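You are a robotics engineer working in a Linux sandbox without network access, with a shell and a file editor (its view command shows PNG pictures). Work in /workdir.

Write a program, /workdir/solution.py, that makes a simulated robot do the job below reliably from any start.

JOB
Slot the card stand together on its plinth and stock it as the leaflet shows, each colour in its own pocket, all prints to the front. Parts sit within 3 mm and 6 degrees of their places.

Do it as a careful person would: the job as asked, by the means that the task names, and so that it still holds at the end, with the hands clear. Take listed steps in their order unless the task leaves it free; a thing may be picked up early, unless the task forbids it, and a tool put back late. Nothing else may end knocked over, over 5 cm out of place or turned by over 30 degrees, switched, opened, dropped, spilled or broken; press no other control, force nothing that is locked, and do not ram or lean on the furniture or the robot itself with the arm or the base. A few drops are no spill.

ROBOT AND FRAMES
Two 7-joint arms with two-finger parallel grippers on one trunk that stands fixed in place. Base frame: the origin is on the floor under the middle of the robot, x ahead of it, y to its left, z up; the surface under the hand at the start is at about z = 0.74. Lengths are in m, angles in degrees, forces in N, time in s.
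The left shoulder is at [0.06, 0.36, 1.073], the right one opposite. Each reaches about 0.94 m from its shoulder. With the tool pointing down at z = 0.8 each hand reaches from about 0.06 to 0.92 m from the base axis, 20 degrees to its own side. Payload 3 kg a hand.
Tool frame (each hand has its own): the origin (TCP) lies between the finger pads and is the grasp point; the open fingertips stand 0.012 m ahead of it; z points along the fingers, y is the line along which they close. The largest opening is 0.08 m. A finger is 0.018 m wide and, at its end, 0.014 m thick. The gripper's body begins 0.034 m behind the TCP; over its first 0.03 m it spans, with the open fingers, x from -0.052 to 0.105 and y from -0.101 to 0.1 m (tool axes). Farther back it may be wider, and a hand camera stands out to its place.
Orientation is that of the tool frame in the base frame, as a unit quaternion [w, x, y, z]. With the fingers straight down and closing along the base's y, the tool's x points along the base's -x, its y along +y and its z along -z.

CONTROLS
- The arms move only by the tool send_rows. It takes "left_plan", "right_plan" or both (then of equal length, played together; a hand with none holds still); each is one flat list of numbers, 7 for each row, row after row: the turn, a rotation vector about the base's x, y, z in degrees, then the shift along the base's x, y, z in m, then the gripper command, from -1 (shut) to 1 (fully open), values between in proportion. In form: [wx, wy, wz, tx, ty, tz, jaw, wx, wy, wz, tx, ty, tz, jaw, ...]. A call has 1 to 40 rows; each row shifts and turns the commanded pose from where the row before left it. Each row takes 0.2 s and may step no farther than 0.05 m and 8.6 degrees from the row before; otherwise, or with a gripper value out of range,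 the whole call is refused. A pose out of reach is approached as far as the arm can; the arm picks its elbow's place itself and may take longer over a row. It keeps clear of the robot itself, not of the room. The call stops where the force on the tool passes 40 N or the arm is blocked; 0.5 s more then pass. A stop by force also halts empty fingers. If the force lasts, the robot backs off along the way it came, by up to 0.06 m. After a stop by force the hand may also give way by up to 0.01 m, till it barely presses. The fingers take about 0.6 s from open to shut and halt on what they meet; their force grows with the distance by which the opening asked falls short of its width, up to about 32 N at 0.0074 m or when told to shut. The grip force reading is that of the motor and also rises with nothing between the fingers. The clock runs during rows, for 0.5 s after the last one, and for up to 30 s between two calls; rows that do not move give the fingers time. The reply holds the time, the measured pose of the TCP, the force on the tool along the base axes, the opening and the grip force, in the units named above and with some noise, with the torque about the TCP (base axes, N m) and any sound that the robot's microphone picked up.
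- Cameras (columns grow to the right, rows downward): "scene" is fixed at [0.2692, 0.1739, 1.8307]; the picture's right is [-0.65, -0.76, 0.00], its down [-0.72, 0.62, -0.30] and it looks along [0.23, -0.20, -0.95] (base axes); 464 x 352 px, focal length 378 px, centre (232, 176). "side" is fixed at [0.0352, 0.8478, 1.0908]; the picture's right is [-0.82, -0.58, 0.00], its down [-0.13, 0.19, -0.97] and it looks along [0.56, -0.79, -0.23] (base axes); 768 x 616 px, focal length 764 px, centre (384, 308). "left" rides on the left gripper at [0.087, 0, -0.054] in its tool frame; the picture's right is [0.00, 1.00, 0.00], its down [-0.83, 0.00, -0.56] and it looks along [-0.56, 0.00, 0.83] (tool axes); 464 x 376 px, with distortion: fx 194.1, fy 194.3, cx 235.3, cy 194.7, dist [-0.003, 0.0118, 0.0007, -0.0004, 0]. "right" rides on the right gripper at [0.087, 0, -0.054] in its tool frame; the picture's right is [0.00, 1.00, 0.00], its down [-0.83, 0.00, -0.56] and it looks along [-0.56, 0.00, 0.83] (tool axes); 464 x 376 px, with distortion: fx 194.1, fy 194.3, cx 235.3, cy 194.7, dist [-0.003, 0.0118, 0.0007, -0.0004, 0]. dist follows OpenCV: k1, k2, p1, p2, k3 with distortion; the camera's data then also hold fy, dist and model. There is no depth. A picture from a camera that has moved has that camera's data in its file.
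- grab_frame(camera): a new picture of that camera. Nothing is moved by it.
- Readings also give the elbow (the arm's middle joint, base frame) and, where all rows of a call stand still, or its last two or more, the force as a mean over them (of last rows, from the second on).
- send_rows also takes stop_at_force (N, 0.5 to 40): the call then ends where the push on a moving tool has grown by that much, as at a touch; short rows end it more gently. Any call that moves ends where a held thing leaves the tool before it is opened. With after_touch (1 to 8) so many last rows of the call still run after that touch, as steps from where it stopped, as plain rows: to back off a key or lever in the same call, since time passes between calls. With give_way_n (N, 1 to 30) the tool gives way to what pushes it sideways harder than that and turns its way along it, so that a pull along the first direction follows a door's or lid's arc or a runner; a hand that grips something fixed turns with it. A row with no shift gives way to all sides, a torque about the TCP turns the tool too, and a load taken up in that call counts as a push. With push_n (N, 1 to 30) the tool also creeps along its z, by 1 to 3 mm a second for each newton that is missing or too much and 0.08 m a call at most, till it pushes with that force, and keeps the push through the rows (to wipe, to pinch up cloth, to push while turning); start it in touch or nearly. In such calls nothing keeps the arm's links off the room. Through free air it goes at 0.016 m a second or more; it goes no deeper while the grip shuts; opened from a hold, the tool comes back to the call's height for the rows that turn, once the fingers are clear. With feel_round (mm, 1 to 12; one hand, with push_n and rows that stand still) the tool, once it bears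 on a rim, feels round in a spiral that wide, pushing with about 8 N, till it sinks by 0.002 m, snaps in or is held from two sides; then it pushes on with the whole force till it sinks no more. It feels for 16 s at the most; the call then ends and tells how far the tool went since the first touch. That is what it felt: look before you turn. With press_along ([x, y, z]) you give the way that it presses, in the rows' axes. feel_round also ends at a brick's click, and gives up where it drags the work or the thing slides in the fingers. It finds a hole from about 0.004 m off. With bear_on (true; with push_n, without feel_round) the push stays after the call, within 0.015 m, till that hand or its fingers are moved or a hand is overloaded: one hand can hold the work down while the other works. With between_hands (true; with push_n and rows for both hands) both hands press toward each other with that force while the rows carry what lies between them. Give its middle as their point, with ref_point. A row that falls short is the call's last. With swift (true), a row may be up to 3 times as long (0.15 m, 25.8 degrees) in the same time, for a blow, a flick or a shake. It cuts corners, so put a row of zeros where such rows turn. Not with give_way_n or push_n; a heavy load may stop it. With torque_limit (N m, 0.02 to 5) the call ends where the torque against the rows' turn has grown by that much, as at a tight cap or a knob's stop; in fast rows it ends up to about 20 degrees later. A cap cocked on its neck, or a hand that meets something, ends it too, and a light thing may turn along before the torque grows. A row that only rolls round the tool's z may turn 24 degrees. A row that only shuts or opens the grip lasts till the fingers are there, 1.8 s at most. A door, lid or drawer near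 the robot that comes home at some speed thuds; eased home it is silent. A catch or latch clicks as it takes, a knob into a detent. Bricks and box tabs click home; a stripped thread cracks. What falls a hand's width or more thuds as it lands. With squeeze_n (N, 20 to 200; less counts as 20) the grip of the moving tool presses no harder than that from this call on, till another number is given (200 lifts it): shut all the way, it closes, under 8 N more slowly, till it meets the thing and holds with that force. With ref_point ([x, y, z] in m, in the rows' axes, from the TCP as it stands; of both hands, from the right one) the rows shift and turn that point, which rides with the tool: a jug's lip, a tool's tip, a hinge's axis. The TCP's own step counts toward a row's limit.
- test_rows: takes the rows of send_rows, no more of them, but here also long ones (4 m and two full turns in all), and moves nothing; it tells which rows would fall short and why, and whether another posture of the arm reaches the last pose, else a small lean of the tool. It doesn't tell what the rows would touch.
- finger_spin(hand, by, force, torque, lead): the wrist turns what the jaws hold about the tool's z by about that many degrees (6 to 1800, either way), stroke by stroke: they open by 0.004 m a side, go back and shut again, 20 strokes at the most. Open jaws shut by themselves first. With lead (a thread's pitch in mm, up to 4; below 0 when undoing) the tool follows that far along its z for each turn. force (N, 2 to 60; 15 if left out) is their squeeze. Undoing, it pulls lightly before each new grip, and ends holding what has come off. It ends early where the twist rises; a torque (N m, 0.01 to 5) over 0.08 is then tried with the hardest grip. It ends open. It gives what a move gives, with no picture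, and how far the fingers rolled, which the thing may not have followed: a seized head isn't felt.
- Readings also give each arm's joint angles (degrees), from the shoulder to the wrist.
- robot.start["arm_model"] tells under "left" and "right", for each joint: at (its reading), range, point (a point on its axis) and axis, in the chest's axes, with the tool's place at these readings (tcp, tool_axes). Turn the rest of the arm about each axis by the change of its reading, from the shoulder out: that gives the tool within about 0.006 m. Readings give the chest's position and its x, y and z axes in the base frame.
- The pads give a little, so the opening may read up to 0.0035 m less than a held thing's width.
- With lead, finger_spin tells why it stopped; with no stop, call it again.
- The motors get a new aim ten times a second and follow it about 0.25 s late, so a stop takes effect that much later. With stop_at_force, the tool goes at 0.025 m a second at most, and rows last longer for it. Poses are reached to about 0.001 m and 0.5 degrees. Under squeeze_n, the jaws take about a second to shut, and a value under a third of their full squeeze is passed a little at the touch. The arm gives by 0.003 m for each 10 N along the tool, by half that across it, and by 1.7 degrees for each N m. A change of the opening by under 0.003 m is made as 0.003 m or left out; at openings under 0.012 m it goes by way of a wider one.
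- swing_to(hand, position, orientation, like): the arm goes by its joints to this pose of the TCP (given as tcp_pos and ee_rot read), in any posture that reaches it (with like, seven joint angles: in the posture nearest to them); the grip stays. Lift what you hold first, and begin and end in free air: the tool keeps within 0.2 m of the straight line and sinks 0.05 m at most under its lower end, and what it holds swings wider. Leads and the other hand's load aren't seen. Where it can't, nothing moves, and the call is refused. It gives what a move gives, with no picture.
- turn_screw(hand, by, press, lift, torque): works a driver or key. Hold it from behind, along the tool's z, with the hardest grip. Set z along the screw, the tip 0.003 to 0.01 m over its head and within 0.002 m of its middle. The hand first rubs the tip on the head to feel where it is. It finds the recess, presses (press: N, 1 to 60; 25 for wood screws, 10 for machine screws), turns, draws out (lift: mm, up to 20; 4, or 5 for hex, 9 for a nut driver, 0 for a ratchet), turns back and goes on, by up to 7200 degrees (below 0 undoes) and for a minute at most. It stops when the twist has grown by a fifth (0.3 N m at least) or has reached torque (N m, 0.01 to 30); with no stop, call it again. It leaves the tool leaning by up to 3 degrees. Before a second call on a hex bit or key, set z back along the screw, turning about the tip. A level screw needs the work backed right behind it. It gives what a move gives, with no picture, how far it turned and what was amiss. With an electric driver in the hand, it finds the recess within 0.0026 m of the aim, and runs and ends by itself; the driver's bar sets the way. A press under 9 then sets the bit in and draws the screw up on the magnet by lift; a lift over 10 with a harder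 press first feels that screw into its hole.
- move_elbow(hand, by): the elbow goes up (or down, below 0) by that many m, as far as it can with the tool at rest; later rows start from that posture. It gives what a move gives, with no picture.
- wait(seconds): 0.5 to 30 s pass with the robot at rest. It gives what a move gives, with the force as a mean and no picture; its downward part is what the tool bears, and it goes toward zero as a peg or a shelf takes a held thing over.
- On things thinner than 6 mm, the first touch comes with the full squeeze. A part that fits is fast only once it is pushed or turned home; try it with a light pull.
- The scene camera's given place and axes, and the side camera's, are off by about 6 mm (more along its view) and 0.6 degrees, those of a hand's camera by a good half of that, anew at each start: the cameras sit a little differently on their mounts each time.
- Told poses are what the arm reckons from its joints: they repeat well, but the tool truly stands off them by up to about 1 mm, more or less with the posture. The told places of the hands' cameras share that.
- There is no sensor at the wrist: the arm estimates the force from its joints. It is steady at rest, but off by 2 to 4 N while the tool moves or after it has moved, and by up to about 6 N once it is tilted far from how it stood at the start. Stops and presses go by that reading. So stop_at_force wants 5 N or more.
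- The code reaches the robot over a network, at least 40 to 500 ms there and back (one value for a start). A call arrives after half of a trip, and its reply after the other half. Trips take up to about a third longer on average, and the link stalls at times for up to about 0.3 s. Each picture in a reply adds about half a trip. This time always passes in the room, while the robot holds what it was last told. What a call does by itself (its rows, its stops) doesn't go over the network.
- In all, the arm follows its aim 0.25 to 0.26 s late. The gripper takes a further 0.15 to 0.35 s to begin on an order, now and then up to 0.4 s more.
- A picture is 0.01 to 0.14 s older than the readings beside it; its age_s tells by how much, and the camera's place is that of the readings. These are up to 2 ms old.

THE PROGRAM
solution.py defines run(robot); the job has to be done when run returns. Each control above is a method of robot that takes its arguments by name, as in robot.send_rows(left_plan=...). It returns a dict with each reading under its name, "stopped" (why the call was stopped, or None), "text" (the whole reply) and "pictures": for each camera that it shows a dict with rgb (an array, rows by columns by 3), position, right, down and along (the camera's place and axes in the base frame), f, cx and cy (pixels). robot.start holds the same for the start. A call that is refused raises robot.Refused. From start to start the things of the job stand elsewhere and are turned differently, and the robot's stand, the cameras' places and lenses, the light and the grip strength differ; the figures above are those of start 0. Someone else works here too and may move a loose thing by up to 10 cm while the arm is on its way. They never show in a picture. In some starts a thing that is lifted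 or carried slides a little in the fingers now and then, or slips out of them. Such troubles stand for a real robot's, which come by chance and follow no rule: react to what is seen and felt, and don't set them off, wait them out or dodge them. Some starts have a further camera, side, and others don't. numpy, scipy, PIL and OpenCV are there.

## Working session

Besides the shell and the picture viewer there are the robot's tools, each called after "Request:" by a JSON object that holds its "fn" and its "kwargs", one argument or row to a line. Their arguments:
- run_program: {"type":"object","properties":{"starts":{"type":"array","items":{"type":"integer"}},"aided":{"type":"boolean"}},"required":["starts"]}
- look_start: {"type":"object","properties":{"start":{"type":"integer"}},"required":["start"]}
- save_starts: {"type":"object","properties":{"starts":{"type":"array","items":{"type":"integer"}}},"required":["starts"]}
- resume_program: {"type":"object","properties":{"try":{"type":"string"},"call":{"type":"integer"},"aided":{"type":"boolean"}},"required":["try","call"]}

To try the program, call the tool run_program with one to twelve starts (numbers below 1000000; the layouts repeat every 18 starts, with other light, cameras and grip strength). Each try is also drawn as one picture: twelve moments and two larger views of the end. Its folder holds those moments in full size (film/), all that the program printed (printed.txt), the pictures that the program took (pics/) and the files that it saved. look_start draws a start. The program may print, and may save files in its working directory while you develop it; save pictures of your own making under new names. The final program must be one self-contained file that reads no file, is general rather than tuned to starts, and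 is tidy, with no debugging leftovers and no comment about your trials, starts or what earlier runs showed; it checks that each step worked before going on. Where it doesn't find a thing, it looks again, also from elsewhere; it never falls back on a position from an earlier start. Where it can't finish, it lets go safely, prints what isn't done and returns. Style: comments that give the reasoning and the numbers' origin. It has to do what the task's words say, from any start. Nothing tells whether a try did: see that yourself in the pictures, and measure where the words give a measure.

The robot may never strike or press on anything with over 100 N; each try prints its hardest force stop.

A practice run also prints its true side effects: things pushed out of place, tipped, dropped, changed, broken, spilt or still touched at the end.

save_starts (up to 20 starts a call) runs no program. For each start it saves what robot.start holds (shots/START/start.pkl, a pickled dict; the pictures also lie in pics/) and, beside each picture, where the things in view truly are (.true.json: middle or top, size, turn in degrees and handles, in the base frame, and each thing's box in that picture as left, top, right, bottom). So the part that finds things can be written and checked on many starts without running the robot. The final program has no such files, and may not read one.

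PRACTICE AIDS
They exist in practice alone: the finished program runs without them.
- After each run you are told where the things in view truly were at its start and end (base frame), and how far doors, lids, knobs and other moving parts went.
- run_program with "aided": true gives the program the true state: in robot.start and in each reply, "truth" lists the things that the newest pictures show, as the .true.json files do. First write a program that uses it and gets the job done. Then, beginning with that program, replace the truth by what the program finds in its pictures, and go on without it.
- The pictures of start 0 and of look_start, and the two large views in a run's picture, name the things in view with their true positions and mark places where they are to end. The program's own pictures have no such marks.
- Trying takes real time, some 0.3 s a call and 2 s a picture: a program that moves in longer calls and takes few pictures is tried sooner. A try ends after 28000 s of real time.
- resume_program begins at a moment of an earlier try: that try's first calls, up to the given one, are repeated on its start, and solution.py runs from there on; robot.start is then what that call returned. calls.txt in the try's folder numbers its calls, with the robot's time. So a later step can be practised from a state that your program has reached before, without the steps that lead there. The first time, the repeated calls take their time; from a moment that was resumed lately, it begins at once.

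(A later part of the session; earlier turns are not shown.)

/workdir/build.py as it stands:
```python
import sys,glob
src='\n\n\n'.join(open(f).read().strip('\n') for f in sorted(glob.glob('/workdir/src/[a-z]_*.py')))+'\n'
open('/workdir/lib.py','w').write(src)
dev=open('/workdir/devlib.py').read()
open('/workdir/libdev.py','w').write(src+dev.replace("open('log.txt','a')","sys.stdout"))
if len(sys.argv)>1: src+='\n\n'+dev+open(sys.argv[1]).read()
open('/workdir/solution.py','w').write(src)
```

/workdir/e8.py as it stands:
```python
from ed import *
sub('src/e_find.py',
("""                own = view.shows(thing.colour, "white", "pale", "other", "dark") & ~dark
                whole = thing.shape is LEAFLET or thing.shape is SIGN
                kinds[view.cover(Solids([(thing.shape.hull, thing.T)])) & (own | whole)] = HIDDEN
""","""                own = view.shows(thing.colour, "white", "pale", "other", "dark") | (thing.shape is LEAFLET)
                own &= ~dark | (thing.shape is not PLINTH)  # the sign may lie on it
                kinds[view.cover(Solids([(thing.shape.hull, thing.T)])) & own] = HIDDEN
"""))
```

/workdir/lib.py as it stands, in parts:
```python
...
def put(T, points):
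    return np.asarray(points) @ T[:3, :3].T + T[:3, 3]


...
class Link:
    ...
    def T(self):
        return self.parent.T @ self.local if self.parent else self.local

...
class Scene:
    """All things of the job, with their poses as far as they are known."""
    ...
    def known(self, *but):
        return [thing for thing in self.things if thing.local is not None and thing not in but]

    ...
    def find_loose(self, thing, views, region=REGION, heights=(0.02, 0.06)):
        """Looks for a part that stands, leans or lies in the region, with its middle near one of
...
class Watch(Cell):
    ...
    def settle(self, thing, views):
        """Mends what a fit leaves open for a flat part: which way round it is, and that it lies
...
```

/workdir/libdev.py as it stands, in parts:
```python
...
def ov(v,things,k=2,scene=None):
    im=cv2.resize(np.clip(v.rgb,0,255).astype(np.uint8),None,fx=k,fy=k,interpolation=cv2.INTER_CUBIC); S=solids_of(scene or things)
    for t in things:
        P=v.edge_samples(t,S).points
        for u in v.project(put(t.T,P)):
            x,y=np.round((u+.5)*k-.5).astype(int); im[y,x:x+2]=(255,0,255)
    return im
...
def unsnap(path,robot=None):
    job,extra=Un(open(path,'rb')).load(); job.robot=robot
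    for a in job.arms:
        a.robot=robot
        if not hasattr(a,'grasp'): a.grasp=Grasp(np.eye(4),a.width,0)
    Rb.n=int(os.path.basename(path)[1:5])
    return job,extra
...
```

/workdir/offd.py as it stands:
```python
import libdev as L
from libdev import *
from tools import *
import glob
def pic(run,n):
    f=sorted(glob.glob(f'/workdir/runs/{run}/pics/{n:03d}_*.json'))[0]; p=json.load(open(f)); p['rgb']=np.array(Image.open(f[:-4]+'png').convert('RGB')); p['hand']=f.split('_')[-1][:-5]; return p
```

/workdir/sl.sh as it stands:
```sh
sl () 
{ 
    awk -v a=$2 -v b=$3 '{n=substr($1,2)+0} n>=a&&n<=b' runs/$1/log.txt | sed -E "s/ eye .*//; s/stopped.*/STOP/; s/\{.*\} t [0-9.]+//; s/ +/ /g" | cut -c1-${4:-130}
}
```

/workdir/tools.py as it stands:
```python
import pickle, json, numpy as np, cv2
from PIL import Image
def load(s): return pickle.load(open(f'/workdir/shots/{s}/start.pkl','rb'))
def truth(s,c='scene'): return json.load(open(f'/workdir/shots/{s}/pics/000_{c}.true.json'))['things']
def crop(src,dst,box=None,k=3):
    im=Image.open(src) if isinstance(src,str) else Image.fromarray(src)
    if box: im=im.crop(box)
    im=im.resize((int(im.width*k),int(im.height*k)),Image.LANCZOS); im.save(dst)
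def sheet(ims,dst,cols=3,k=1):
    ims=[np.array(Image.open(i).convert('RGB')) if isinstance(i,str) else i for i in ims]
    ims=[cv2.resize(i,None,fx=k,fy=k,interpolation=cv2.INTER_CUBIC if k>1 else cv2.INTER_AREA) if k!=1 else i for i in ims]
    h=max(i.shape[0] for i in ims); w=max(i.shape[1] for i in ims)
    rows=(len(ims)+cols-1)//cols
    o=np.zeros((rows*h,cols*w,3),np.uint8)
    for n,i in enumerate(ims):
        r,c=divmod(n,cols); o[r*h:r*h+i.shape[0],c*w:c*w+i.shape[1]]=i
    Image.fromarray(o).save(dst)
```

View /workdir/v/a.png

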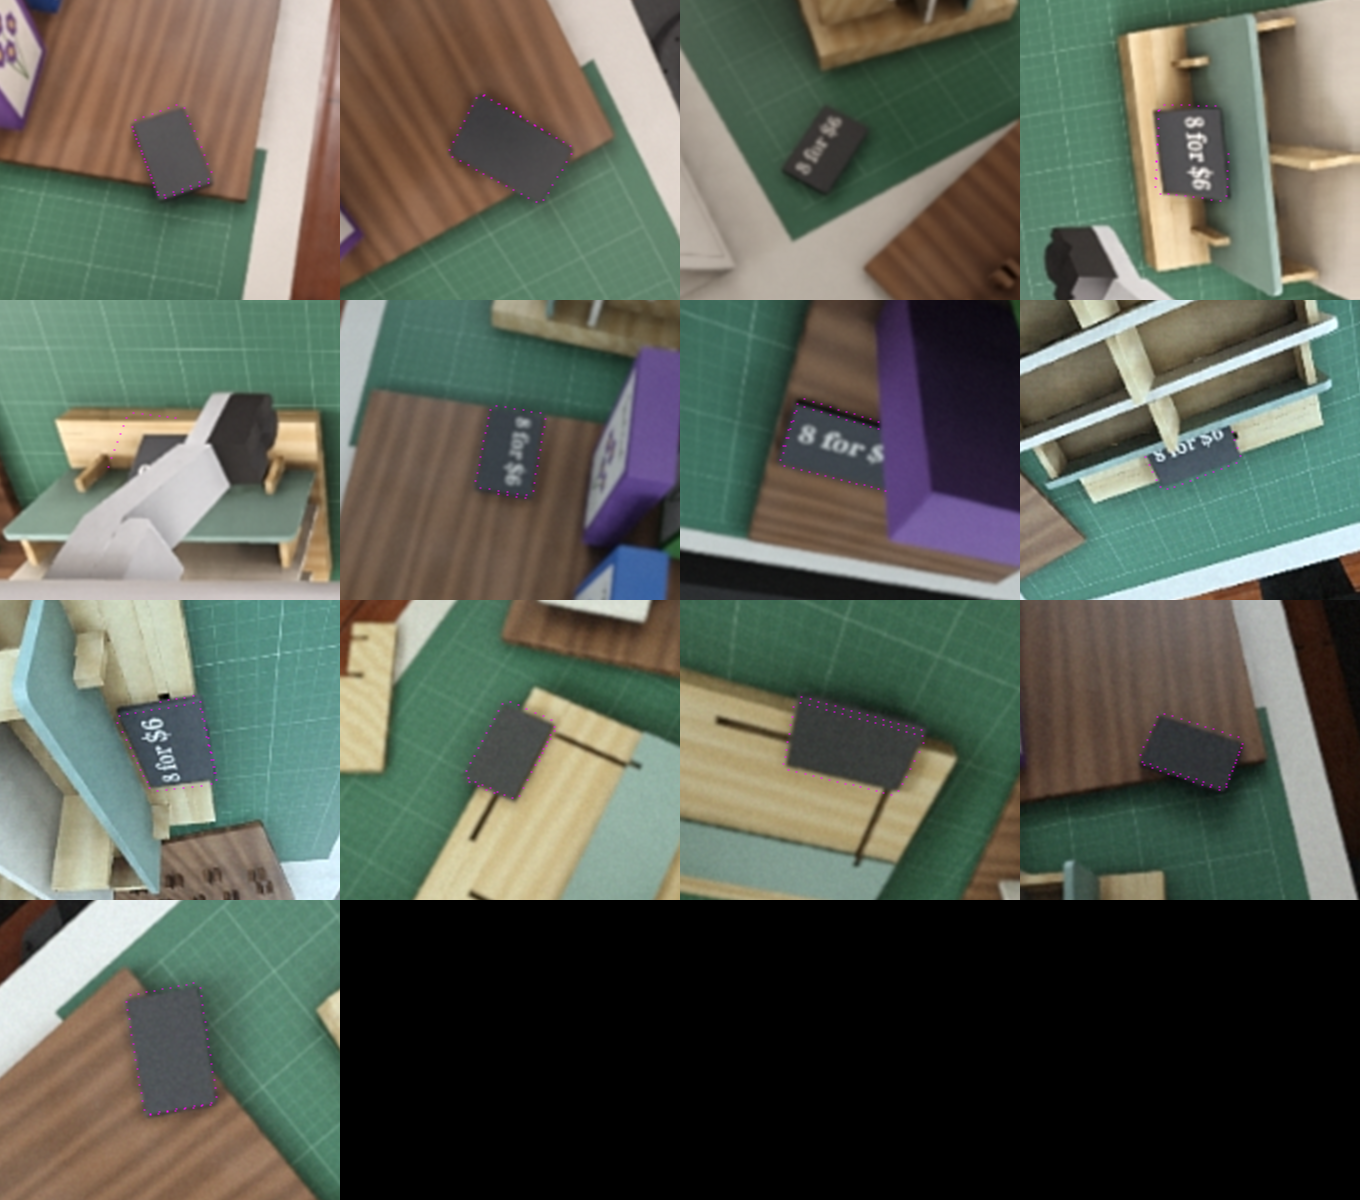

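```bash
cd /workdir && python e8.py && python build.py x4.py && cat t28.py x6.py x7.py x4.py devlib.py; ls runs | tr '\n' ' '
```

```text
from offd import *
import sys,time
N=L.note; L.note=lambda *a:None
fs=sorted(glob.glob('runs/024_start6/s*_about.pkl')); ims=[]
for i,f in enumerate(fs):
    J,V=unsnap(f); S=J.scene; t=(S.sign,S.boards[0],S.cheeks[1],S.boards[1])[i//2]; place=put(t.last,t.shape.middle); t0=time.time()
    r=S.find_loose(t,V,place[:2,None]+[-.16,.16],(0.02,0.06,0.1,0.15))
    print(t.name,r,(put(t.T,t.shape.middle)*1e3,t.T[2,:3]) if r else '',round(time.time()-t0))
    if i%2: ims.append(ov(V[0],[t],1,S.known()) if r else V[0].rgb.clip(0,255).astype(np.uint8))
cv2.imwrite('v/a.png',np.vstack([np.hstack(ims[:2]),np.hstack(ims[2:])])[...,::-1])
def lay(J,t,goal,tilt,axis):
    """dev: stand the part at goal tilted, let it topple"""
    S=J.scene; arm=J.left
    mv=[m for m in J.moves(arm,t,t.T,[goal],J.obstacles(t))][0]
    V=J.inspect(t,arm); J.pick(t,mv,V)
    G=raised(goal@turn(axis,tilt),3)@inv(t.local)
    J.travel(arm,raised(G,20),G); arm.line(G,step=5)
    arm.jaws(80); t.attach(None); arm.line(back(arm.aim,60),step=15); J.lose(t)
def run(robot):
    J=Job(Rb(robot)); J.survey(0); S=J.scene; P=S.plinth.T; R=S.rack.T
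    lay(J,S.sign,P@shift(-40,-60,0),20,'x')
    lay(J,S.boards[0],P@shift(0,10,0),-15,'x')
    lay(J,S.cheeks[1],pose([0.36,0.05,0.742])@turn('z',200),15,'y')
    lay(J,S.boards[1],R@shift(0,-52,28),15,'x')
    for t in (S.sign,S.boards[0],S.cheeks[1],S.boards[1]):
        for d in (0.3,0.22): J.look_about(put(t.last,t.shape.middle),d)
    snap(J,'flat')
import glob
def pinch(J,t,arm,G,width,play,tilt,name):
    S=J.scene; T=t.T@G
    J.travel(arm,back(T,40),T); arm.jaws(min(width+play,80))
    hit=arm.line(back(T,-3),step=3,stop_at_force=6); note('hit',hit,mm(inv(T)@arm.tool))
    if hit: arm.line(back(arm.aim,0.5))
    v0=J.shoot(arm); i0=ov(v0,[t],2,S.known())
    arm.width=width; arm.jaws(0,squeeze_n=200); note('GAP',name,arm.gap,'want',width)
    t.attach(arm); arm.line(raised(arm.aim,40),step=10); arm.line(raised(arm.aim,80),step=20); note('GAP',arm.gap)
    ims=[i0]
    for k in range(3):
        v=J.shoot(arm); b=t.local; fit([v],[t],{t:spread(3,4)},S.known(),(8,6,4,3,2)); note('INHAND',mm(inv(b)@t.local),arm.gap)
        if k!=1: ims.append(ov(v,[t],2,S.known()))
        if k==0: arm.line(arm.aim@tilt,step=20)
        if k==1: J.robot.wait(seconds=20)
    cv2.imwrite(f'p_{name}.jpg',np.hstack([i[250:,130:800] for i in ims])[...,::-1])
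    arm.line(raised(T,100),step=30); arm.line(raised(T,10),step=20); arm.line(raised(T,1),step=3,stop_at_force=6); arm.jaws(min(width+play,80)); t.attach(None); arm.line(back(arm.aim,60))
def best(J,t,arm,Gs):
    Gs=[g for g in Gs if (t.T@g)[2,2]<-.6 and J.obstacles(t).clearance(PALM,t.T@g)[0]>.002]
    if not Gs: raise Trouble('no room')
    r=arm.model.solve([t.T@g for g in Gs])[1]
    room=J.obstacles(t).clearance(PALM,[t.T@g for g in Gs]); note('room',room*1e3,r); return Gs[np.argmax(np.minimum(r,40)+1000*np.minimum(room,.008)*10)]
def run(robot):
    rb=Rb(robot); J,_=unsnap('/workdir/runs/024_start6/s0171_flat.pkl',rb); J.readings.update(robot.start); S=J.scene; arm=J.left
    for a in J.arms: a.aim=a.tool
    for t,n in ((S.boards[0],145),(S.cheeks[1],157),(S.boards[1],165)):
        J2,V=unsnap(f'/workdir/runs/024_start6/s{n:04d}_about.pkl'); t2=[x for x in J2.scene.things if x.name==t.name][0]; place=put(t.last,t.shape.middle)
        J2.scene.find_loose(t2,V,place[:2,None]+[-.16,.16],(0.02,0.06,0.1,0.15)); t.local=t2.T
    Rb.n=171
    def tryit(t,Gs,w,play,name):
        try: J.inspect(t,arm); pinch(J,t,arm,best(J,t,arm,Gs),w,play,turn('y',35),name)
        except Trouble as e: note('FAIL',name,e); J.recover()
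    phi=30; p=2.4
    n=np.array([np.cos(phi*DEG),0,np.sin(phi*DEG)]); tt=np.array([-n[2],0,n[0]]); K=np.array([72.9,0,0]); z1=(25.1*n[2]+p)/n[0]
    a,b=K@n,np.array([98,0,z1])@n; c=(a+b)/2*n+(K@tt+p-9)*tt
    d=20
    tryit(S.boards[1],[turn('z',m)@shift(98-d/2+6.36,0,88-d/2+6.36)@turn('y',45)@turn('x',s)@shift(z=10.5)@turn('z',90+f)@DOWN for m in (0,180) for s in (90,-90) for f in (0,180)],d*1.414,14,'corner')
    tryit(S.boards[0],[turn('z',m)@shift(*c)@turn('y',-phi)@turn('x',s)@shift(z=10.5)@turn('z',90+f)@DOWN for m in (0,180) for s in (90,-90) for f in (0,180)],b-a,30,'notch')
    tryit(S.boards[0],[shift(x,0,29)@turn('x',s)@shift(z=10.5)@turn('z',f)@DOWN for x in (86,-86) for s in (90,-90) for f in (0,180)],58,14,'low')
    tryit(S.cheeks[1],[shift(0,44.45,80)@turn('y',s*90)@shift(z=12.9)@turn('y',-s*30)@turn('z',f)@DOWN for s in (1,-1) for f in (0,180)],47.1,14,'cheek')
_run=run
def run(robot):
    t0=time.time()
    try: _run(Rb(robot))
    except Exception as e: note(traceback.format_exc()); print('EXC',repr(e)[:100])
    note('END',time.time()-t0)
# dev only: appended to the program by build.py; logging, snapshots, resume
import sys; sys.path.insert(0,"/workdir")
import pickle, time, os, sys, traceback
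np.set_printoptions(precision=2,suppress=True,linewidth=200)
LOG=open('log.txt','a')
def note(*a):
    print(f'[{Rb.n}]',*a,file=LOG,flush=True)
class Rb:
    n=0; truth=None
    def __init__(s,r): s.r=r; s.start=r.start; s.Refused=r.Refused; Rb.truth=r.start.get('truth')
    def __getattr__(s,k):
        if k.startswith('__'): raise AttributeError(k)
        f=getattr(s.r,k)
        def g(**kw):
            Rb.n+=1
            try: rp=f(**kw)
            except s.Refused as e: note('  REFUSED',k,e); raise
            Rb.truth=rp.get('truth',Rb.truth)
            if k!='grab_frame':
                h=kw.get('hand') or ('left' if 'left_plan' in kw else 'right')
                o={a:b for a,b in kw.items() if not a.endswith('_plan') and a not in('hand','position','orientation','like')}
                extra=[f'{a}:{b}' for a,b in rp.items() if not a.startswith(('left_','right_','chest')) and 'joints allow' not in a and a not in('time_s','text','pictures','truth','stopped')]
                note('  ',k[:5],h[0],len(kw.get(h+'_plan',[]))//7,o or '','t',rp['time_s'],np.round(np.array(rp[h+'_tcp_pos'])*1e3,1),'F',rp[h+'_ft_force'],'gap',round(rp[h+'_finger_gap']*1e3,1),(rp['stopped'] or '')[:150],*extra)
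            return rp
        return g
def ov(v,things,k=2,scene=None):
    im=cv2.resize(np.clip(v.rgb,0,255).astype(np.uint8),None,fx=k,fy=k,interpolation=cv2.INTER_CUBIC); S=solids_of(scene or things)
    for t in things:
        P=v.edge_samples(t,S).points
        for u in v.project(put(t.T,P)):
            x,y=np.round((u+.5)*k-.5).astype(int); im[y,x:x+2]=(255,0,255)
    return im
def save_ov(tag,views,things,scene=None,k=2):
    cv2.imwrite(f'o{Rb.n:04d}_{tag}.jpg',np.hstack([ov(v,things,k,scene) for v in views])[...,::-1],[cv2.IMWRITE_JPEG_QUALITY,92])
def strip(job,f):
    r=job.robot; job.robot=None
    for a in job.arms: a.robot=None
    job.readings.pop('pictures',None)
    try: f()
    finally:
        job.robot=r
        for a in job.arms: a.robot=r
class Pk(pickle.Pickler):
    def persistent_id(s,o):
        if isinstance(o,Shape):
            return next((i for i,x in enumerate(SHAPES) if x is o),None)
        if isinstance(o,type) and globals().get(o.__name__) is o and o.__module__==__name__: return o.__name__
class Un(pickle.Unpickler):
    def persistent_load(s,i): return SHAPES[i] if isinstance(i,int) else globals()[i]
SHAPES=[PLINTH,CHEEK,SIGN,SHELF,PACK,RACK,TRAY,LEAFLET,*BOARDS]
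def snap(job,tag,extra=None):
    def f():
        with open(f's{Rb.n:04d}_{tag}.pkl','wb') as o: Pk(o).dump((job,extra))
    strip(job,f)
def unsnap(path,robot=None):
    job,extra=Un(open(path,'rb')).load(); job.robot=robot
    for a in job.arms:
        a.robot=robot
        if not hasattr(a,'grasp'): a.grasp=Grasp(np.eye(4),a.width,0)
    Rb.n=int(os.path.basename(path)[1:5])
    return job,extra
_fit=fit
def fit(views,shown,free,scene,reaches=(4,3,2,1.5,1.5)):
    b={l:l.local for l in free}; r=_fit(views,shown,free,scene,reaches)
    if sum(c for _,c in r.values())>0: note('    fit',len(views),' '.join(f'{t.name}:{s:.2f}/{int(c)}' for t,(s,c) in r.items()),'|',' '.join(f'{getattr(l,"name",type(l).__name__)}{np.round(to_twist(inv(b[l])@l.local)/np.r_[[MM]*3,[DEG]*3],2)}' for l in list(free)[:3]))
    return r
import copy as _copy
_View_init=View.__init__
def _vi(s,picture,mount,robot): _View_init(s,picture,mount,robot); s.picture=picture
View.__init__=_vi
def _vget(s): return {k:v for k,v in s.__dict__.items() if k not in('rgb','light')}
def _vset(s,d):
    m=Mount(); _View_init(s,d['picture'],m,d['robot']); s.__dict__.update(d)
View.__getstate__=_vget; View.__setstate__=_vset
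def mm(T): return to_twist(T)/np.r_[[MM]*3,[DEG]*3]
def wrap(cls,name,before=None,after=None):
    f=getattr(cls,name)
    def g(s,*a,**k):
        if before: before(s,*a,**k)
        try: r=f(s,*a,**k)
        except Trouble as e:
            if not getattr(e,'seen',0): e.seen=1; note('TROUBLE in',name,':',e)
            raise
        if after: after(s,r,*a,**k)
        return r
    setattr(cls,name,g)
def tag(t): return t.name.replace(' ','')
def _meas(s,V,t,arms):
    P=s.scene.plinth; L=inv(P.T)@t.T; g=min((x@turn('z',y) for x in seats() for y in (0,180)),key=lambda x:np.linalg.norm((x[:2,3]-L[:2,3]))*3+abs(x[2,3]-L[2,3])*.02+apart(x,L)[1]*.01)
    if getattr(s,'cur',None) is not None: g=min((s.cur@turn('z',y) for y in (0,180)),key=lambda x:apart(x,L)[1])
    note('   REL',t.name,mm(inv(s.cur if getattr(s,'cur',None) is not None else g)@L@inv(g)@(s.cur if getattr(s,'cur',None) is not None else g)),'eye',put(inv(P.T),V[-1].eye)*1e3)
    snap(s,'m_'+tag(t),V)
def _adv(s,t,seat): s.cur=seat; note('ADVANCE',t.name); snap(s,'adv_'+tag(t))
wrap(Hands,'measure',after=_meas)
wrap(Job,'advance',before=_adv)
wrap(Watch,'inspect',before=lambda s,t,a:note('  inspect',t.name,a.name),after=lambda s,V,t,a:snap(s,'i_'+tag(t),V))
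wrap(Watch,'search',before=lambda s,t:note('  SEARCH',t.name))
wrap(Hands,'pick',before=lambda s,t,m,V:note('  pick',t.name,m.arm.name,'cost %.1f w %d open %d'%(m.cost,m.grasp.width,m.opening),'at',m.grasp.T[:3,3]*1e3,'dir',m.grasp.T[:3,2],'lean',(t.T@m.grasp.T)[:3,2]))
wrap(Hands,'set_down',before=lambda s,t,m:note('  SETDOWN',t.name,m.goal[:3,3],m.goal[2,:3]))
wrap(Hands,'insert'); wrap(Hands,'heights',after=lambda s,r,*a:note('  heights',r))
wrap(Scene,'_writing',after=lambda s,r,p,V,z:note('    writing',p.name,z,round(r,2)))
wrap(Hands,'recover',before=lambda s:(note('RECOVER'),snap(s,'rec')))
wrap(Planner,'next_move'); wrap(Planner,'aside',after=lambda s,r,t,*w:note('  aside',t.name,bool(r))); 
_bg=Watch.best_guess
def bg(s,t,V,*a):
    global note
    b=t.local; n=note; note=lambda *a:None
    try: _bg(s,t,V,*a)
    finally: note=n
    d=mm(inv(b)@t.local)
    if abs(d).max()>2.5: note('  RIVAL',t.name,d)
Watch.best_guess=bg
_fl=Scene.find_loose
def fl(s,t,V,*a,**k):
    r=_fl(s,t,V,*a,**k); note('   FIND',t.name,r,(put(t.T,t.shape.middle)*1e3,t.T[2,:3]) if r else ''); return r
Scene.find_loose=fl
wrap(Watch,'survey',after=lambda s,V,y:snap(s,'survey',V))
wrap(Watch,'look_about',after=lambda s,V,*a:snap(s,'about',V))
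wrap(Watch,'read_label',after=lambda s,V,p,*a:note('  LABEL',p.name,p.read,len(V),p.T[2,2].round(1)))
wrap(Hands,'tap_in',before=lambda s,t,taps,d:note('  TAPS',t.name,round(d,1)))
wrap(Hands,'post_watcher',after=lambda s,r,*a:len(r)==2 or note('  NOWATCHER'))
wrap(Job,'check_stand',after=lambda s,r:(note('MISPLACED',[t.name for t,_ in s.unseated()]),snap(s,'end')))
wrap(Hands,'centre',before=lambda s,t,m,o:note('  CENTRE',t.name,o*1e3)); wrap(Hands,'feel_foot',before=lambda s,t,g:setattr(s,'b4',t.local),after=lambda s,r,t,g:note('  FOOT',mm(inv(s.b4)@t.local))); wrap(Scene,'_darkness',after=lambda s,r,*a:note('    darkness',round(r,2)))
wrap(Job,'hand_over',before=lambda s,t,m,g:note('  HANDOVER',t.name,m.goal[:3,3],m.goal[2,:3])); wrap(Hands,'reach_in'); wrap(Scene,'_contrast',after=lambda s,r,*a:note('    contrast',round(r,2))); wrap(Job,'install'); wrap(Watch,'search_base',before=lambda s,b:note('  SEARCH base',b.name))
002_start2 015_start0 016_start1 016_start6 016_start7 018_start18 018_start19 018_start21 018_start23 018_start24 018_start25 018_start26 018_start27 018_start28 018_start30 019_start23 020_start27 021_start18 022_start20 022_start22 022_start29 022_start31 022_start32 022_start33 022_start34 022_start35 022_start39 022_start41 023_start36 023_start37 023_start38 023_start40 023_start42 023_start43 023_start44 023_start45 023_start46 023_start47 023_start48 023_start49 024_start6 025_start6 026_start6 027_start50 027_start51 027_start52 027_start53 027_start54 027_start55 027_start56 027_start57 027_start58 027_start59 027_start60 027_start61 028_start52 028_start53 028_start55 028_start61 028_start62 028_start63 
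```

```bash
cd /workdir && cat src/f_arm.py src/g_cell.py
```

```text
# ---------------------------------------------------------------- moving one arm

class Trouble(Exception):
    """A step did not work out; the text says how."""


class NoWay(Trouble):
    """An arm cannot get somewhere; it has touched nothing in trying."""


class Arm(Link):
    """Keeps the commanded pose of one hand, since rows are steps from that pose."""

    parent = None

    def __init__(self, robot, name, readings):
        self.robot, self.name, self.readings = robot, name, readings
        chest = pose(readings["chest position"], np.array(readings["chest axes"]).T)
        self.model = Kinematics(robot.start["arm_model"][name], chest)
        self.aim = self.tool
        self.opening = round(self.gap)  # asked, in mm
        self.grasp = None               # by which it took a part last
        self.lifted = np.zeros(3)       # where "down" was in the tool frame as it took that part
        self.mount = Mount()

    @property
    def tool(self):
        w, x, y, z = self.readings[self.name + "_ee_rot"]
        return pose(self.readings[self.name + "_tcp_pos"], Rotation.from_quat([x, y, z, w]).as_matrix())

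    local = tool

    @property
    def joints(self):
        return np.array(self.readings[self.name + "_joint angles"]) * DEG

    @property
    def gap(self):
        return self.readings[self.name + "_finger_gap"] / MM

    @property
    def holds(self):
        """The pads give, so the opening reads up to 3.5 mm less than the part's width."""
        return -3.5 < self.gap - self.grasp.width < 2

    def rows(self, poses, **options):
        """One row for each pose. Returns whether a touch that was asked for ended them."""
        for first in range(0, len(poses), 40):
            plan, passed = [], [self.aim]
            for T in poses[first:first + 40]:
                # The robot rounds rows to four decimals; the aim follows the rounded steps.
                spin = Rotation.from_matrix(T[:3, :3] @ self.aim[:3, :3].T).as_rotvec(degrees=True).round(4)
                step = (T[:3, 3] - self.aim[:3, 3]).round(4)
                self.aim = pose(self.aim[:3, 3] + step,
                                Rotation.from_rotvec(spin, degrees=True).as_matrix() @ self.aim[:3, :3])
                passed.append(self.aim)
                plan += [*spin, *step, min(self.opening / 40 - 1, 1)]
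            reply = self.robot.send_rows(**{self.name + "_plan": [float(v) for v in plan]}, **options)
            self.readings.update(reply)
            why = reply["stopped"] or ""
            if "as much as was asked" in why:
                # After a touch the aim lies on the rows' line, after other stops at the tool.
                line = [between(A, B, s) for A, B in zip(passed, passed[1:]) for s in np.linspace(0, 1, 21)]
                self.aim = min(line, key=lambda T: np.hypot(*apart(T, self.tool))) if "line" in why else self.tool
                return True
            if why or any("out of reach" in key for key in reply):
                self.aim = self.tool
                raise self._trouble(why)
        return False

    def _trouble(self, why):
        return Trouble(why.split(";")[0]) if why else NoWay(f"the {self.name} hand cannot get there")

    def line(self, *goals, step=30, **options):
        """Straight through the goals, at `step` mm and at most 8 degrees a row."""
        poses, here = [], self.aim
        for goal in goals:
            mm, degrees = apart(here, goal)
            count = int(max(mm / step, degrees / min(8, step))) + 1
            poses += [between(here, goal, (i + 1) / count) for i in range(count)]
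            here = goal
        return self.rows(poses, **options)

    def jaws(self, opening, **options):
        self.opening = opening
        self.rows([self.aim], **options)

    def swing(self, goal, posture):
        """By the joints to a pose. Says whether the robot took that on."""
        x, y, z, w = Rotation.from_matrix(goal[:3, :3]).as_quat()
        try:
            reply = self.robot.swing_to(hand=self.name, position=goal[:3, 3].tolist(),
                                        orientation=[float(v) for v in (w, x, y, z)],
                                        like=(posture / DEG).tolist())
        except self.robot.Refused:
            return False
        self.readings.update(reply)
        self.aim = goal
        if reply["stopped"] or max(apart(goal, self.tool)) > 4:
            self.aim = self.tool
            raise self._trouble(reply["stopped"])
        return True
# ---------------------------------------------------------------- moving and looking with both arms

TABLE_BOX = boxes_mm([[200, 2000, -2000, 2000, 0, TABLE / MM]])
CAMERA_BOX = boxes_mm([[-30, 30] * 3])
OWN_PALM = boxes_mm([[-44, 30, -101, 101, -60, -32]])  # what a hand's camera sees of its palm


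def hand_boxes(gap):
    return np.r_[PALM, finger_boxes(gap)]


def back(T, mm):
    """The tool drawn back along its fingers."""
    return T @ shift(z=-mm)


def viewing(point, yaw, tilt, distance, aside=12):
    """The tool pose whose camera has the point `aside` degrees off its axis, clear of the fingers."""
    tool = turn("z", yaw) @ turn("y", tilt) @ DOWN
    sight = (tool @ CAMERA @ turn("x", aside))[:3, 2]
    return pose(point - sight * distance - put(tool, CAMERA[:3, 3])) @ tool


@functools.lru_cache(maxsize=None)
def viewings(distance):
    """Tool poses that look at the origin. From a tilt of 30 degrees on the camera looks away from
    its own hand, and so gets close to things that the other hand is busy with."""
    return np.array([viewing(np.zeros(3), yaw, tilt, distance + more, aside) for yaw in range(-180, 180, 20)
                     for tilt, aside in ((-30, 10), (-15, 12), (0, 12), (15, 12), (30, 22), (45, 24), (57, 24))
                     for more in (0, 0.03, 0.06, 0.1, 0.14, 0.19)])


def in_picture(tools, points):
    """For each tool pose, which points its camera has in view past the open fingers."""
    local = np.einsum("nji,nmj->nmi", tools[:, :3, :3], points - tools[:, None, :3, 3])
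    x, y, z = np.moveaxis(put(inv(CAMERA), local), -1, 0)
    own = Solids([(np.r_[OWN_PALM, finger_boxes(80)], np.eye(4))]).hide(local.reshape(-1, 3), CAMERA[:3, 3])
    return (abs(x) < 1.05 * z) & (abs(y) < 0.85 * z) & ~own.reshape(z.shape)  # the lens less a margin


class Cell:
    """The robot in its scene."""

    def __init__(self, robot):
        self.robot, self.readings, self.scene = robot, dict(robot.start), Scene()
        self.left, self.right = self.arms = [Arm(robot, name, self.readings) for name in HANDS]
        self.unseen = 0  # mm: how tall a thing can be that has not been found yet
        self.fixtures = [(CAMERA_BOX, pose(picture["position"]))
                         for name, picture in robot.start["pictures"].items() if name not in HANDS]
        self.parking = {arm: self._parking(arm) for arm in self.arms}
        self.parked = {arm: arm.model.solve(self.parking[arm])[0][0] for arm in self.arms}

    def _parking(self, arm):
        """Swung out to its own side, as far as the fixed cameras leave room."""
        for swing in (65, 55, 45, 35):
            tool = pose([*arm.model.points[0, :2], 1.1]) @ turn("z", swing * arm.model.side) @ shift(400) @ DOWN
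            if self.room_to_things(arm, arm.model.solve(tool)[0], Solids(self.fixtures))[0] > 30:
                break
        return tool

    def other(self, arm):
        return self.left if arm is self.right else self.right

    def load(self, arm):
        return next((thing for thing in self.scene.things if thing.parent is arm), None)

    def obstacles(self, *but):
        standing = [thing for thing in self.scene.known(*but) if thing.parent not in self.arms]
        return Solids([(TABLE_BOX, shift(z=self.unseen)), *self.fixtures]
                      + [(thing.shape.boxes, thing.T) for thing in standing])

    def room_to_things(self, arm, postures, obstacles):
        """How far (mm) the arm, its hand and its load stay from the obstacles."""
        tools, load = arm.model.chain(postures)[0], self.load(arm)
        balls, radii = arm.model.balls(postures)
        room = np.minimum(obstacles.clearance(hand_boxes(arm.gap if load else 80), tools),
                          (obstacles.to_points(balls).min(2) - radii).min(1))
        return (np.minimum(room, obstacles.clearance(load.shape.hull, tools @ load.local)) if load else room) / MM

    def room_between(self, arm, postures, other_posture, but=None):
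        """How far (mm) the arm in each posture stays from the other arm in one posture, beyond
        the 40 mm that the robot itself insists on. Their loads count, but for one that is to change hands."""
        other, load = self.other(arm), self.load(arm)
        tools, other_tool = arm.model.chain(postures)[0], other.model.chain(other_posture)[0][0]
        balls, radii = arm.model.balls(postures)
        other_balls = other.model.balls(other_posture)[0][0]
        other_hand = Solids([(hand_boxes(80), other_tool)] + [
            (thing.shape.hull, other_tool @ thing.local) for thing in self.scene.known(but) if thing.parent is other])
        seen_from_tool = np.einsum("nji,nbj->nbi", tools[:, :3, :3], other_balls - tools[:, None, :3, 3])
        rooms = [(np.linalg.norm(balls[:, :, None] - other_balls, axis=3) - radii[:, None] - radii).min((1, 2)),
                 (other_hand.to_points(balls).min(2) - radii).min(1),
                 (Solids([(hand_boxes(80), np.eye(4))]).to_points(seen_from_tool).min(2) - radii).min(1),
                 other_hand.clearance(hand_boxes(80), tools, 0.08)]
        if load:
            rooms.append(other_hand.clearance(load.shape.hull, tools @ load.local) + 0.03)
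        return np.min(rooms, 0) / MM - 40

    def _route(self, arm, goal, posture):
        """Up, across by the joints, and down again, as low as is clear: two postures, or None."""
        lifts = np.array([0, 25, 55, 90, 130, 180, 240])
        obstacles, other_posture, ends = self.obstacles(), self.other(arm).joints, []
        for T, seed in ((arm.aim, arm.joints), (goal, posture)):
            postures, reach = arm.model.solve([raised(T, lift) for lift in lifts], seed)
            to_other = self.room_between(arm, postures, other_posture)
            free = (reach > 0) & (to_other > min(0, to_other[0]) - 6) | (lifts == 0)
            ends.append(postures[:np.argmin(np.r_[free, False])])
        for i, j in sorted(np.ndindex(len(ends[0]), len(ends[1])), key=lambda ij: sum(lifts[list(ij)])):
            shares = np.linspace(0, 1, int(abs(ends[0][i] - ends[1][j]).max() / (2 * DEG)) + 5)
            path = ends[0][i] + (ends[1][j] - ends[0][i]) * shares[:, None]
            # The joints lag unevenly at speed, so the way needs more room than its ends.
            tcp = arm.model.chain(path)[0][:, :3, 3]
            away = np.linalg.norm(tcp[:, None] - tcp[[0, -1]], axis=2).min(1) / MM
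            needed = np.minimum(8 + away / 4, 25)
            to_other = self.room_between(arm, path, other_posture)
            if ((self.room_to_things(arm, path, obstacles) > needed).all()
                    and (to_other > np.minimum(needed - 20, to_other[0] - 3 + away / 4)).all()):
                return raised(arm.aim, lifts[i]), path, raised(goal, lifts[j])
        return None

    def _swing(self, arm, path, goal):
        """swing_to keeps to the direct way only if that strays little, so long ways are halved."""
        tools = arm.model.chain(path)[0]
        tcp, half = tools[:, :3, 3], len(path) // 2
        stray = np.linalg.norm(tcp - np.linspace(tcp[0], tcp[-1], len(tcp)), axis=1).max()
        if len(path) > 8 and (stray > 0.12 or tcp[:, 2].min() < tcp[[0, -1], 2].min() - 0.03):
            self._swing(arm, path[:half + 1], tools[half])
            self._swing(arm, path[half:], goal)
        elif not arm.swing(goal, path[-1]):
            # swing_to keeps farther from the other arm's base than rows do.
            arm.line(*tools[3:-1:3], goal, step=40)

    def go(self, arm, goal, posture=None):
        """Through free air to a pose, in a posture near the given one. Says whether there was a way."""
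        postures, reach = arm.model.solve(goal, posture)
        route = reach[0] > 0 and self._route(arm, goal, postures[0])
        if not route:
            return False
        up, path, above = route
        try:
            if apart(arm.aim, up)[0] > 1:
                arm.line(up, step=40)
            self._swing(arm, path, above)
            if apart(above, goal)[0] > 1:
                arm.line(goal, step=40)
        except NoWay:
            return False
        return True

    def go_round(self, arm, goal, posture=None):
        return self.go(arm, goal, posture) or (self.go(arm, self.ready(arm)) and self.go(arm, goal, posture))

    def travel(self, arm, goal, onward=None):
        """Like go, but if need be the other arm makes way, and this one goes by open space.
        The posture is one from which the arm can go straight on to `onward`, and up again."""
        other, onward = self.other(arm), goal if onward is None else onward
        posture = arm.model.solve(onward)[0][0]
        ahead = arm.model.solve([goal, onward, raised(onward, 130)], posture)[0]
        if self.room_between(arm, ahead, other.joints).min() > 15 and self.go(arm, goal, posture):
            return
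        if not (self.is_parked(other) or self.go_round(other, self.parking[other])):
            for each in (arm, other):  # this arm may be what bars the other one's way
                self.go_round(each, self.parking[each])
        if not self.go_round(arm, goal, posture):
            raise NoWay(f"there is no free way for the {arm.name} hand")

    @staticmethod
    def ready(arm):
        return pose([0.45, 0.36 * arm.model.side, 1.1]) @ DOWN

    def is_parked(self, arm):
        return apart(arm.tool, self.parking[arm])[0] < 20

    def park(self, arm):
        if not self.is_parked(arm):
            self.travel(arm, self.parking[arm])

    def shoot(self, arm):
        """A picture from a hand's camera."""
        other, wider = self.other(arm), np.array([-2, 2]) * MM
        balls, radii = other.model.balls(other.joints)
        robot = Solids([(np.r_[OWN_PALM, finger_boxes(arm.gap) + wider], arm.tool),
                        (hand_boxes(other.gap) + 1.5 * wider, other.tool)]
                       + [(np.tile([-0.8 * r, 0.8 * r], (1, 3, 1)), pose(p)) for p, r in zip(balls[0], radii)])
        return View(self.robot.grab_frame(camera=arm.name)["pictures"][arm.name], arm.mount, robot)

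    def viewpoints(self, arm, points, distance, merit=None, beside=()):
        """Tool poses to see the points from, the best first. `merit` rates the directions from
        them to the camera, and `beside` lists postures that the other arm is going to take."""
        middle = points.mean(0)
        tools = pose(middle) @ viewings(distance)
        postures, reach = arm.model.solve(tools)
        obstacles, some = self.obstacles(), np.nonzero(reach > 8)[0]
        if len(some):
            some = some[self.room_to_things(arm, postures[some], obstacles) > 22]
        for posture in [*beside, self.parked[self.other(arm)]]:
            if len(some):
                some = some[self.room_between(arm, postures[some], posture) > 5]
        hiding = [obstacles] + [Solids([(hand_boxes(30), T)]) for posture in beside[:1]
                                for T in self.other(arm).model.chain(posture)[0]]
        scores = []
        for i, seen in zip(some, in_picture(tools[some], points)):
            sight = put(tools[i], CAMERA[:3, 3]) - middle
            seen &= ~np.any([solids.hide(points, middle + sight) for solids in hiding], 0)
            effort = abs(postures[i] - arm.joints).max() / np.pi + max(0, 25 - reach[i]) / 50
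            scores.append(2 * seen.mean() - 5 * np.linalg.norm(sight) - 0.4 * effort
                          + (merit(sight / np.linalg.norm(sight)) if merit else 0))
        return tools[some[np.argsort(scores)[::-1]]]

    def look_at(self, arm, points, distance, merit=None, beside=()):
        """A picture of the points. With `beside`, the other arm is busy and stays where it is."""
        for rank, tool in enumerate(self.viewpoints(arm, points, distance, merit, beside)[:40]):
            try:
                if rank == 0 and not len(beside):
                    self.travel(arm, tool)
                elif not (self.go_round if rank % 8 == 7 else self.go)(arm, tool):
                    continue
            except NoWay:
                continue
            if arm.opening < 80 and not self.load(arm):
                arm.jaws(80)
            return self.shoot(arm)
        raise NoWay(f"the {arm.name} camera cannot get a view")

    def look_round(self, arm, points, distance, count, merit=lambda d: 0, beside=()):
        """Several views, from directions as far apart as the arm allows."""
        views, sights = [], []

        def novelty(d):
            return merit(d) + 1.5 * min([np.linalg.norm(d - sight) for sight in sights] + [0.9])

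        for _ in range(count):
            views.append(self.look_at(arm, points, distance, novelty, beside))
            sight = views[-1].eye - points.mean(0)
            sights.append(sight / np.linalg.norm(sight))
        return views


def outline(thing, T=None):
    """Points just off a thing's surface, to judge how much of it a camera would see."""
    points, normals = thing.shape.skin(45)
    return put(thing.T if T is None else T, points + np.sign(normals) * MM)
```

```bash
cd /workdir && cat > t44.py <<'EOF'
from offd import *
import sys,time
N=L.note; ims=[]
fs=sorted(glob.glob('runs/024_start6/s*_about.pkl'))[2:]+sorted(glob.glob('runs/023_start43/s*_about.pkl'))[:2]
for i,f in enumerate(fs):
    L.note=lambda *a:None
    J,V=unsnap(f); S=J.scene; t=(S.boards[0],S.cheeks[1],S.boards[1])[i//2] if i<6 else [t for t in S.racked if t.local is None][0]; place=put(t.last,t.shape.middle); t0=time.time()
    region = np.clip(place[:2, None] + [-0.16, 0.16], *np.array(Scene.REGION).T[..., None])
    r=S.find_loose(t,V,region,(0.02,0.06,0.1,0.15))
    out=[]; L.note=lambda *a:out.append(a[-1])
    if r: J.settle(t,V)
    L.note=lambda *a:None
    print(f[5:],t.name,r,(put(t.T,t.shape.middle)*1e3,t.T[2,:3]) if r else '',out,round(time.time()-t0))
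    ims.append(ov(V[0],[t],1,S.known()) if r else V[0].rgb.clip(0,255).astype(np.uint8))
while len(ims)%3: ims.append(ims[0]*0)
cv2.imwrite('v/a.png',np.vstack([np.hstack(ims[i:i+3]) for i in range(0,len(ims),3)])[...,::-1])
EOF
python t44.py; python smoke.py "[0]" | tail -3
```

```text
024_start6/s0138_about.pkl board 1 True (array([601.22,  20.04, 756.17]), array([-0.  , -0.99,  0.17])) [0.15, np.float64(0.0), np.float64(0.0), 0.15] 1
024_start6/s0145_about.pkl board 1 True (array([602.29,  19.58, 758.34]), array([-0., -1., -0.])) [np.float64(0.59), np.float64(0.01), np.float64(0.01), np.float64(0.59)] 1
024_start6/s0151_about.pkl cheek 2 True (array([322.29,  30.43, 743.04]), array([-1.  , -0.  , -0.01])) [] 0
024_start6/s0157_about.pkl cheek 2 True (array([321.83,  30.16, 744.52]), array([-1.  ,  0.01, -0.05])) [] 0
024_start6/s0165_about.pkl board 2 True (array([455.39, 282.74, 767.23]), array([-0.,  1.,  0.])) [np.float64(0.47), np.float64(0.0), np.float64(0.0), np.float64(0.47)] 1
024_start6/s0171_about.pkl board 2 True (array([453.11, 283.81, 764.84]), array([ 0.01,  1.  , -0.01])) [np.float64(0.0), np.float64(0.4), np.float64(0.4), np.float64(0.0)] 1
023_start43/s0211_about.pkl board 3 True (array([482.28, 313.23, 791.45]), array([-0.  , -0.27,  0.96])) [np.float64(0.28), np.float64(0.0), np.float64(0.0), np.float64(0.28)] 1
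023_start43/s0232_about.pkl board 3 True (array([463.57, 297.8 , 810.79]), array([-0.  ,  0.71,  0.71])) [np.float64(0.59), np.float64(0.0), np.float64(0.0), np.float64(0.59)] 1Traceback (most recent call last):
  File "/workdir/smoke.py", line 34, in <module>
    for st in J.steps(): J.install(*st); J.done.append(st)
                         ~~~~~~~~~^^^^^
  File "/workdir/libdev.py", line 2446, in g
    try: r=f(s,*a,**k)
           ~^^^^^^^^^^
  File "/workdir/libdev.py", line 2261, in install
    self.advance(thing, seat)
    ~~~~~~~~~~~~^^^^^^^^^^^^^
  File "/workdir/libdev.py", line 2446, in g
    try: r=f(s,*a,**k)
           ~^^^^^^^^^^
  File "/workdir/libdev.py", line 2217, in advance
    self.pick(moved, move, views if moved is seen else self.inspect(moved, move.arm))
    ~~~~~~~~~^^^^^^^^^^^^^^^^^^^^^^^^^^^^^^^^^^^^^^^^^^^^^^^^^^^^^^^^^^^^^^^^^^^^^^^^
  File "/workdir/libdev.py", line 2446, in g
    try: r=f(s,*a,**k)
           ~^^^^^^^^^^
  File "/workdir/libdev.py", line 1711, in pick
    deeper = self.reach_in(thing, move, tool)
  File "/workdir/libdev.py", line 2446, in g
    try: r=f(s,*a,**k)
           ~^^^^^^^^^^
TypeError: Hands.reach_in() takes 3 positional arguments but 4 were given
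```

View /workdir/v/a.png

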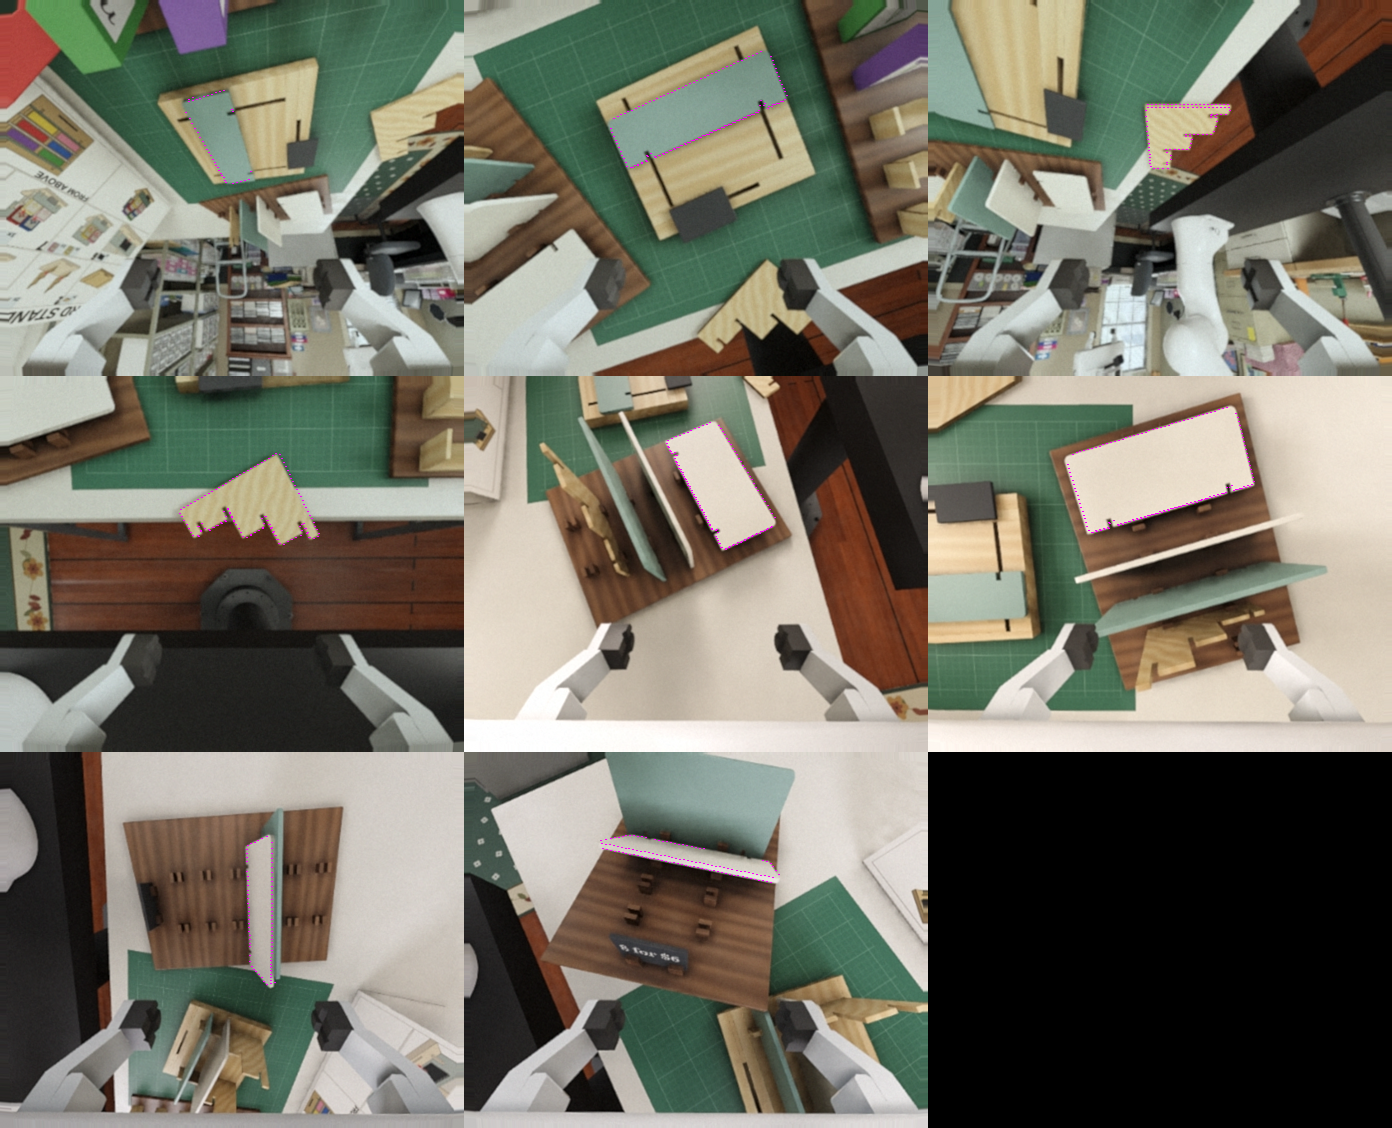

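```bash
cd /workdir && sed -i "s/ wrap(Hands,'reach_in');//" devlib.py && python build.py x4.py && cat t37.py && python t37.py 2>&1 | cut -c1-220 | tail -30; . ./sl.sh; grep -n "SETDOWN price" runs/028_start6[13]/log.txt
```

```text
from offd import *
import re
L.note=lambda *a:None
for d in sorted(glob.glob('runs/02[2378]_*')):
    log=open(d+'/log.txt').read() if os.path.exists(d+'/log.txt') else ''
    for m in re.finditer(r'\[(\d+)\]   SETDOWN price',log):
        n=int(m.group(1)); F=[f for f in sorted(glob.glob(d+'/s*_adv_pricesign.pkl')) if int(os.path.basename(f)[1:5])>n]
        if not F: continue
        try: J,_=unsnap(F[0])
        except Exception as e: print(d,e); continue
        t=J.scene.sign
        if t.local is None: continue
        pk=re.findall(r'pick price sign (\w+).*at \[(.*?)\] dir \[(.*?)\]',log[:m.start()])[-1]; arm=getattr(J,pk[0])
        dirp=np.array(pk[2].split(),float); dirn=t.T[:3,:3].T@arm.tool[:3,2]
        nxt=re.search(r'fit \d price sign:([\d./]+)',log[m.end():][log[m.end():].find('inspect'):]); nxt=nxt and nxt.group(1)
        print(d[5:],n,pk[0],'lean at pick %.1f at release %.1f'%(np.arctan2(dirp[1],-dirp[2])/DEG,np.arctan2(dirn[1],-dirn[2])/DEG),'tool tilt',(np.arccos(-arm.tool[2,2])/DEG).round(1),'up',t.T[2,:3],'next',nxt)
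022_start35 397 left lean at pick -24.8 at release -20.5 tool tilt 20.3 up [0. 0. 1.] next 0.25/72
022_start41 427 left lean at pick -24.8 at release -26.2 tool tilt 26.2 up [-0. -0.  1.] next 0.90/134
023_start44 378 left lean at pick -24.8 at release -25.0 tool tilt 24.8 up [-0.  0.  1.] next 1.00/99
023_start44 389 left lean at pick -24.8 at release -25.0 tool tilt 24.9 up [-0.  0.  1.] next 1.00/99
023_start44 558 left lean at pick 34.8 at release 21.0 tool tilt 21.1 up [0. 0. 1.] next 0.55/95
023_start45 368 left lean at pick -15.0 at release -15.0 tool tilt 15.1 up [ 0. -0.  1.] next 0.75/91
027_start53 384 left lean at pick -24.8 at release -24.9 tool tilt 24.9 up [ 0. -0.  1.] next None
027_start59 374 left lean at pick -24.8 at release -25.0 tool tilt 24.9 up [0. 0. 1.] next 0.69/115
027_start61 379 right lean at pick 15.0 at release 15.0 tool tilt 14.9 up [-0.01 -0.    1.  ] next 0.84/135
028_start53 389 left lean at pick -24.8 at release -24.8 tool tilt 24.9 up [ 0. -0.  1.] next 1.00/109
028_start61 401 right lean at pick 15.0 at release 16.7 tool tilt 16.4 up [ 0. -0.  1.] next 0.38/132
028_start62 372 left lean at pick -24.8 at release -25.8 tool tilt 25.7 up [0. 0. 1.] next 0.88/126
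028_start63 371 left lean at pick -15.0 at release -16.5 tool tilt 16.4 up [-0.  0.  1.] next 0.54/87
runs/028_start61/log.txt:476:[401]   SETDOWN price sign [0.59 0.17 0.74] [0. 0. 1.]
runs/028_start63/log.txt:446:[371]   SETDOWN price sign [ 0.37 -0.18  0.75] [0. 0. 1.]
```

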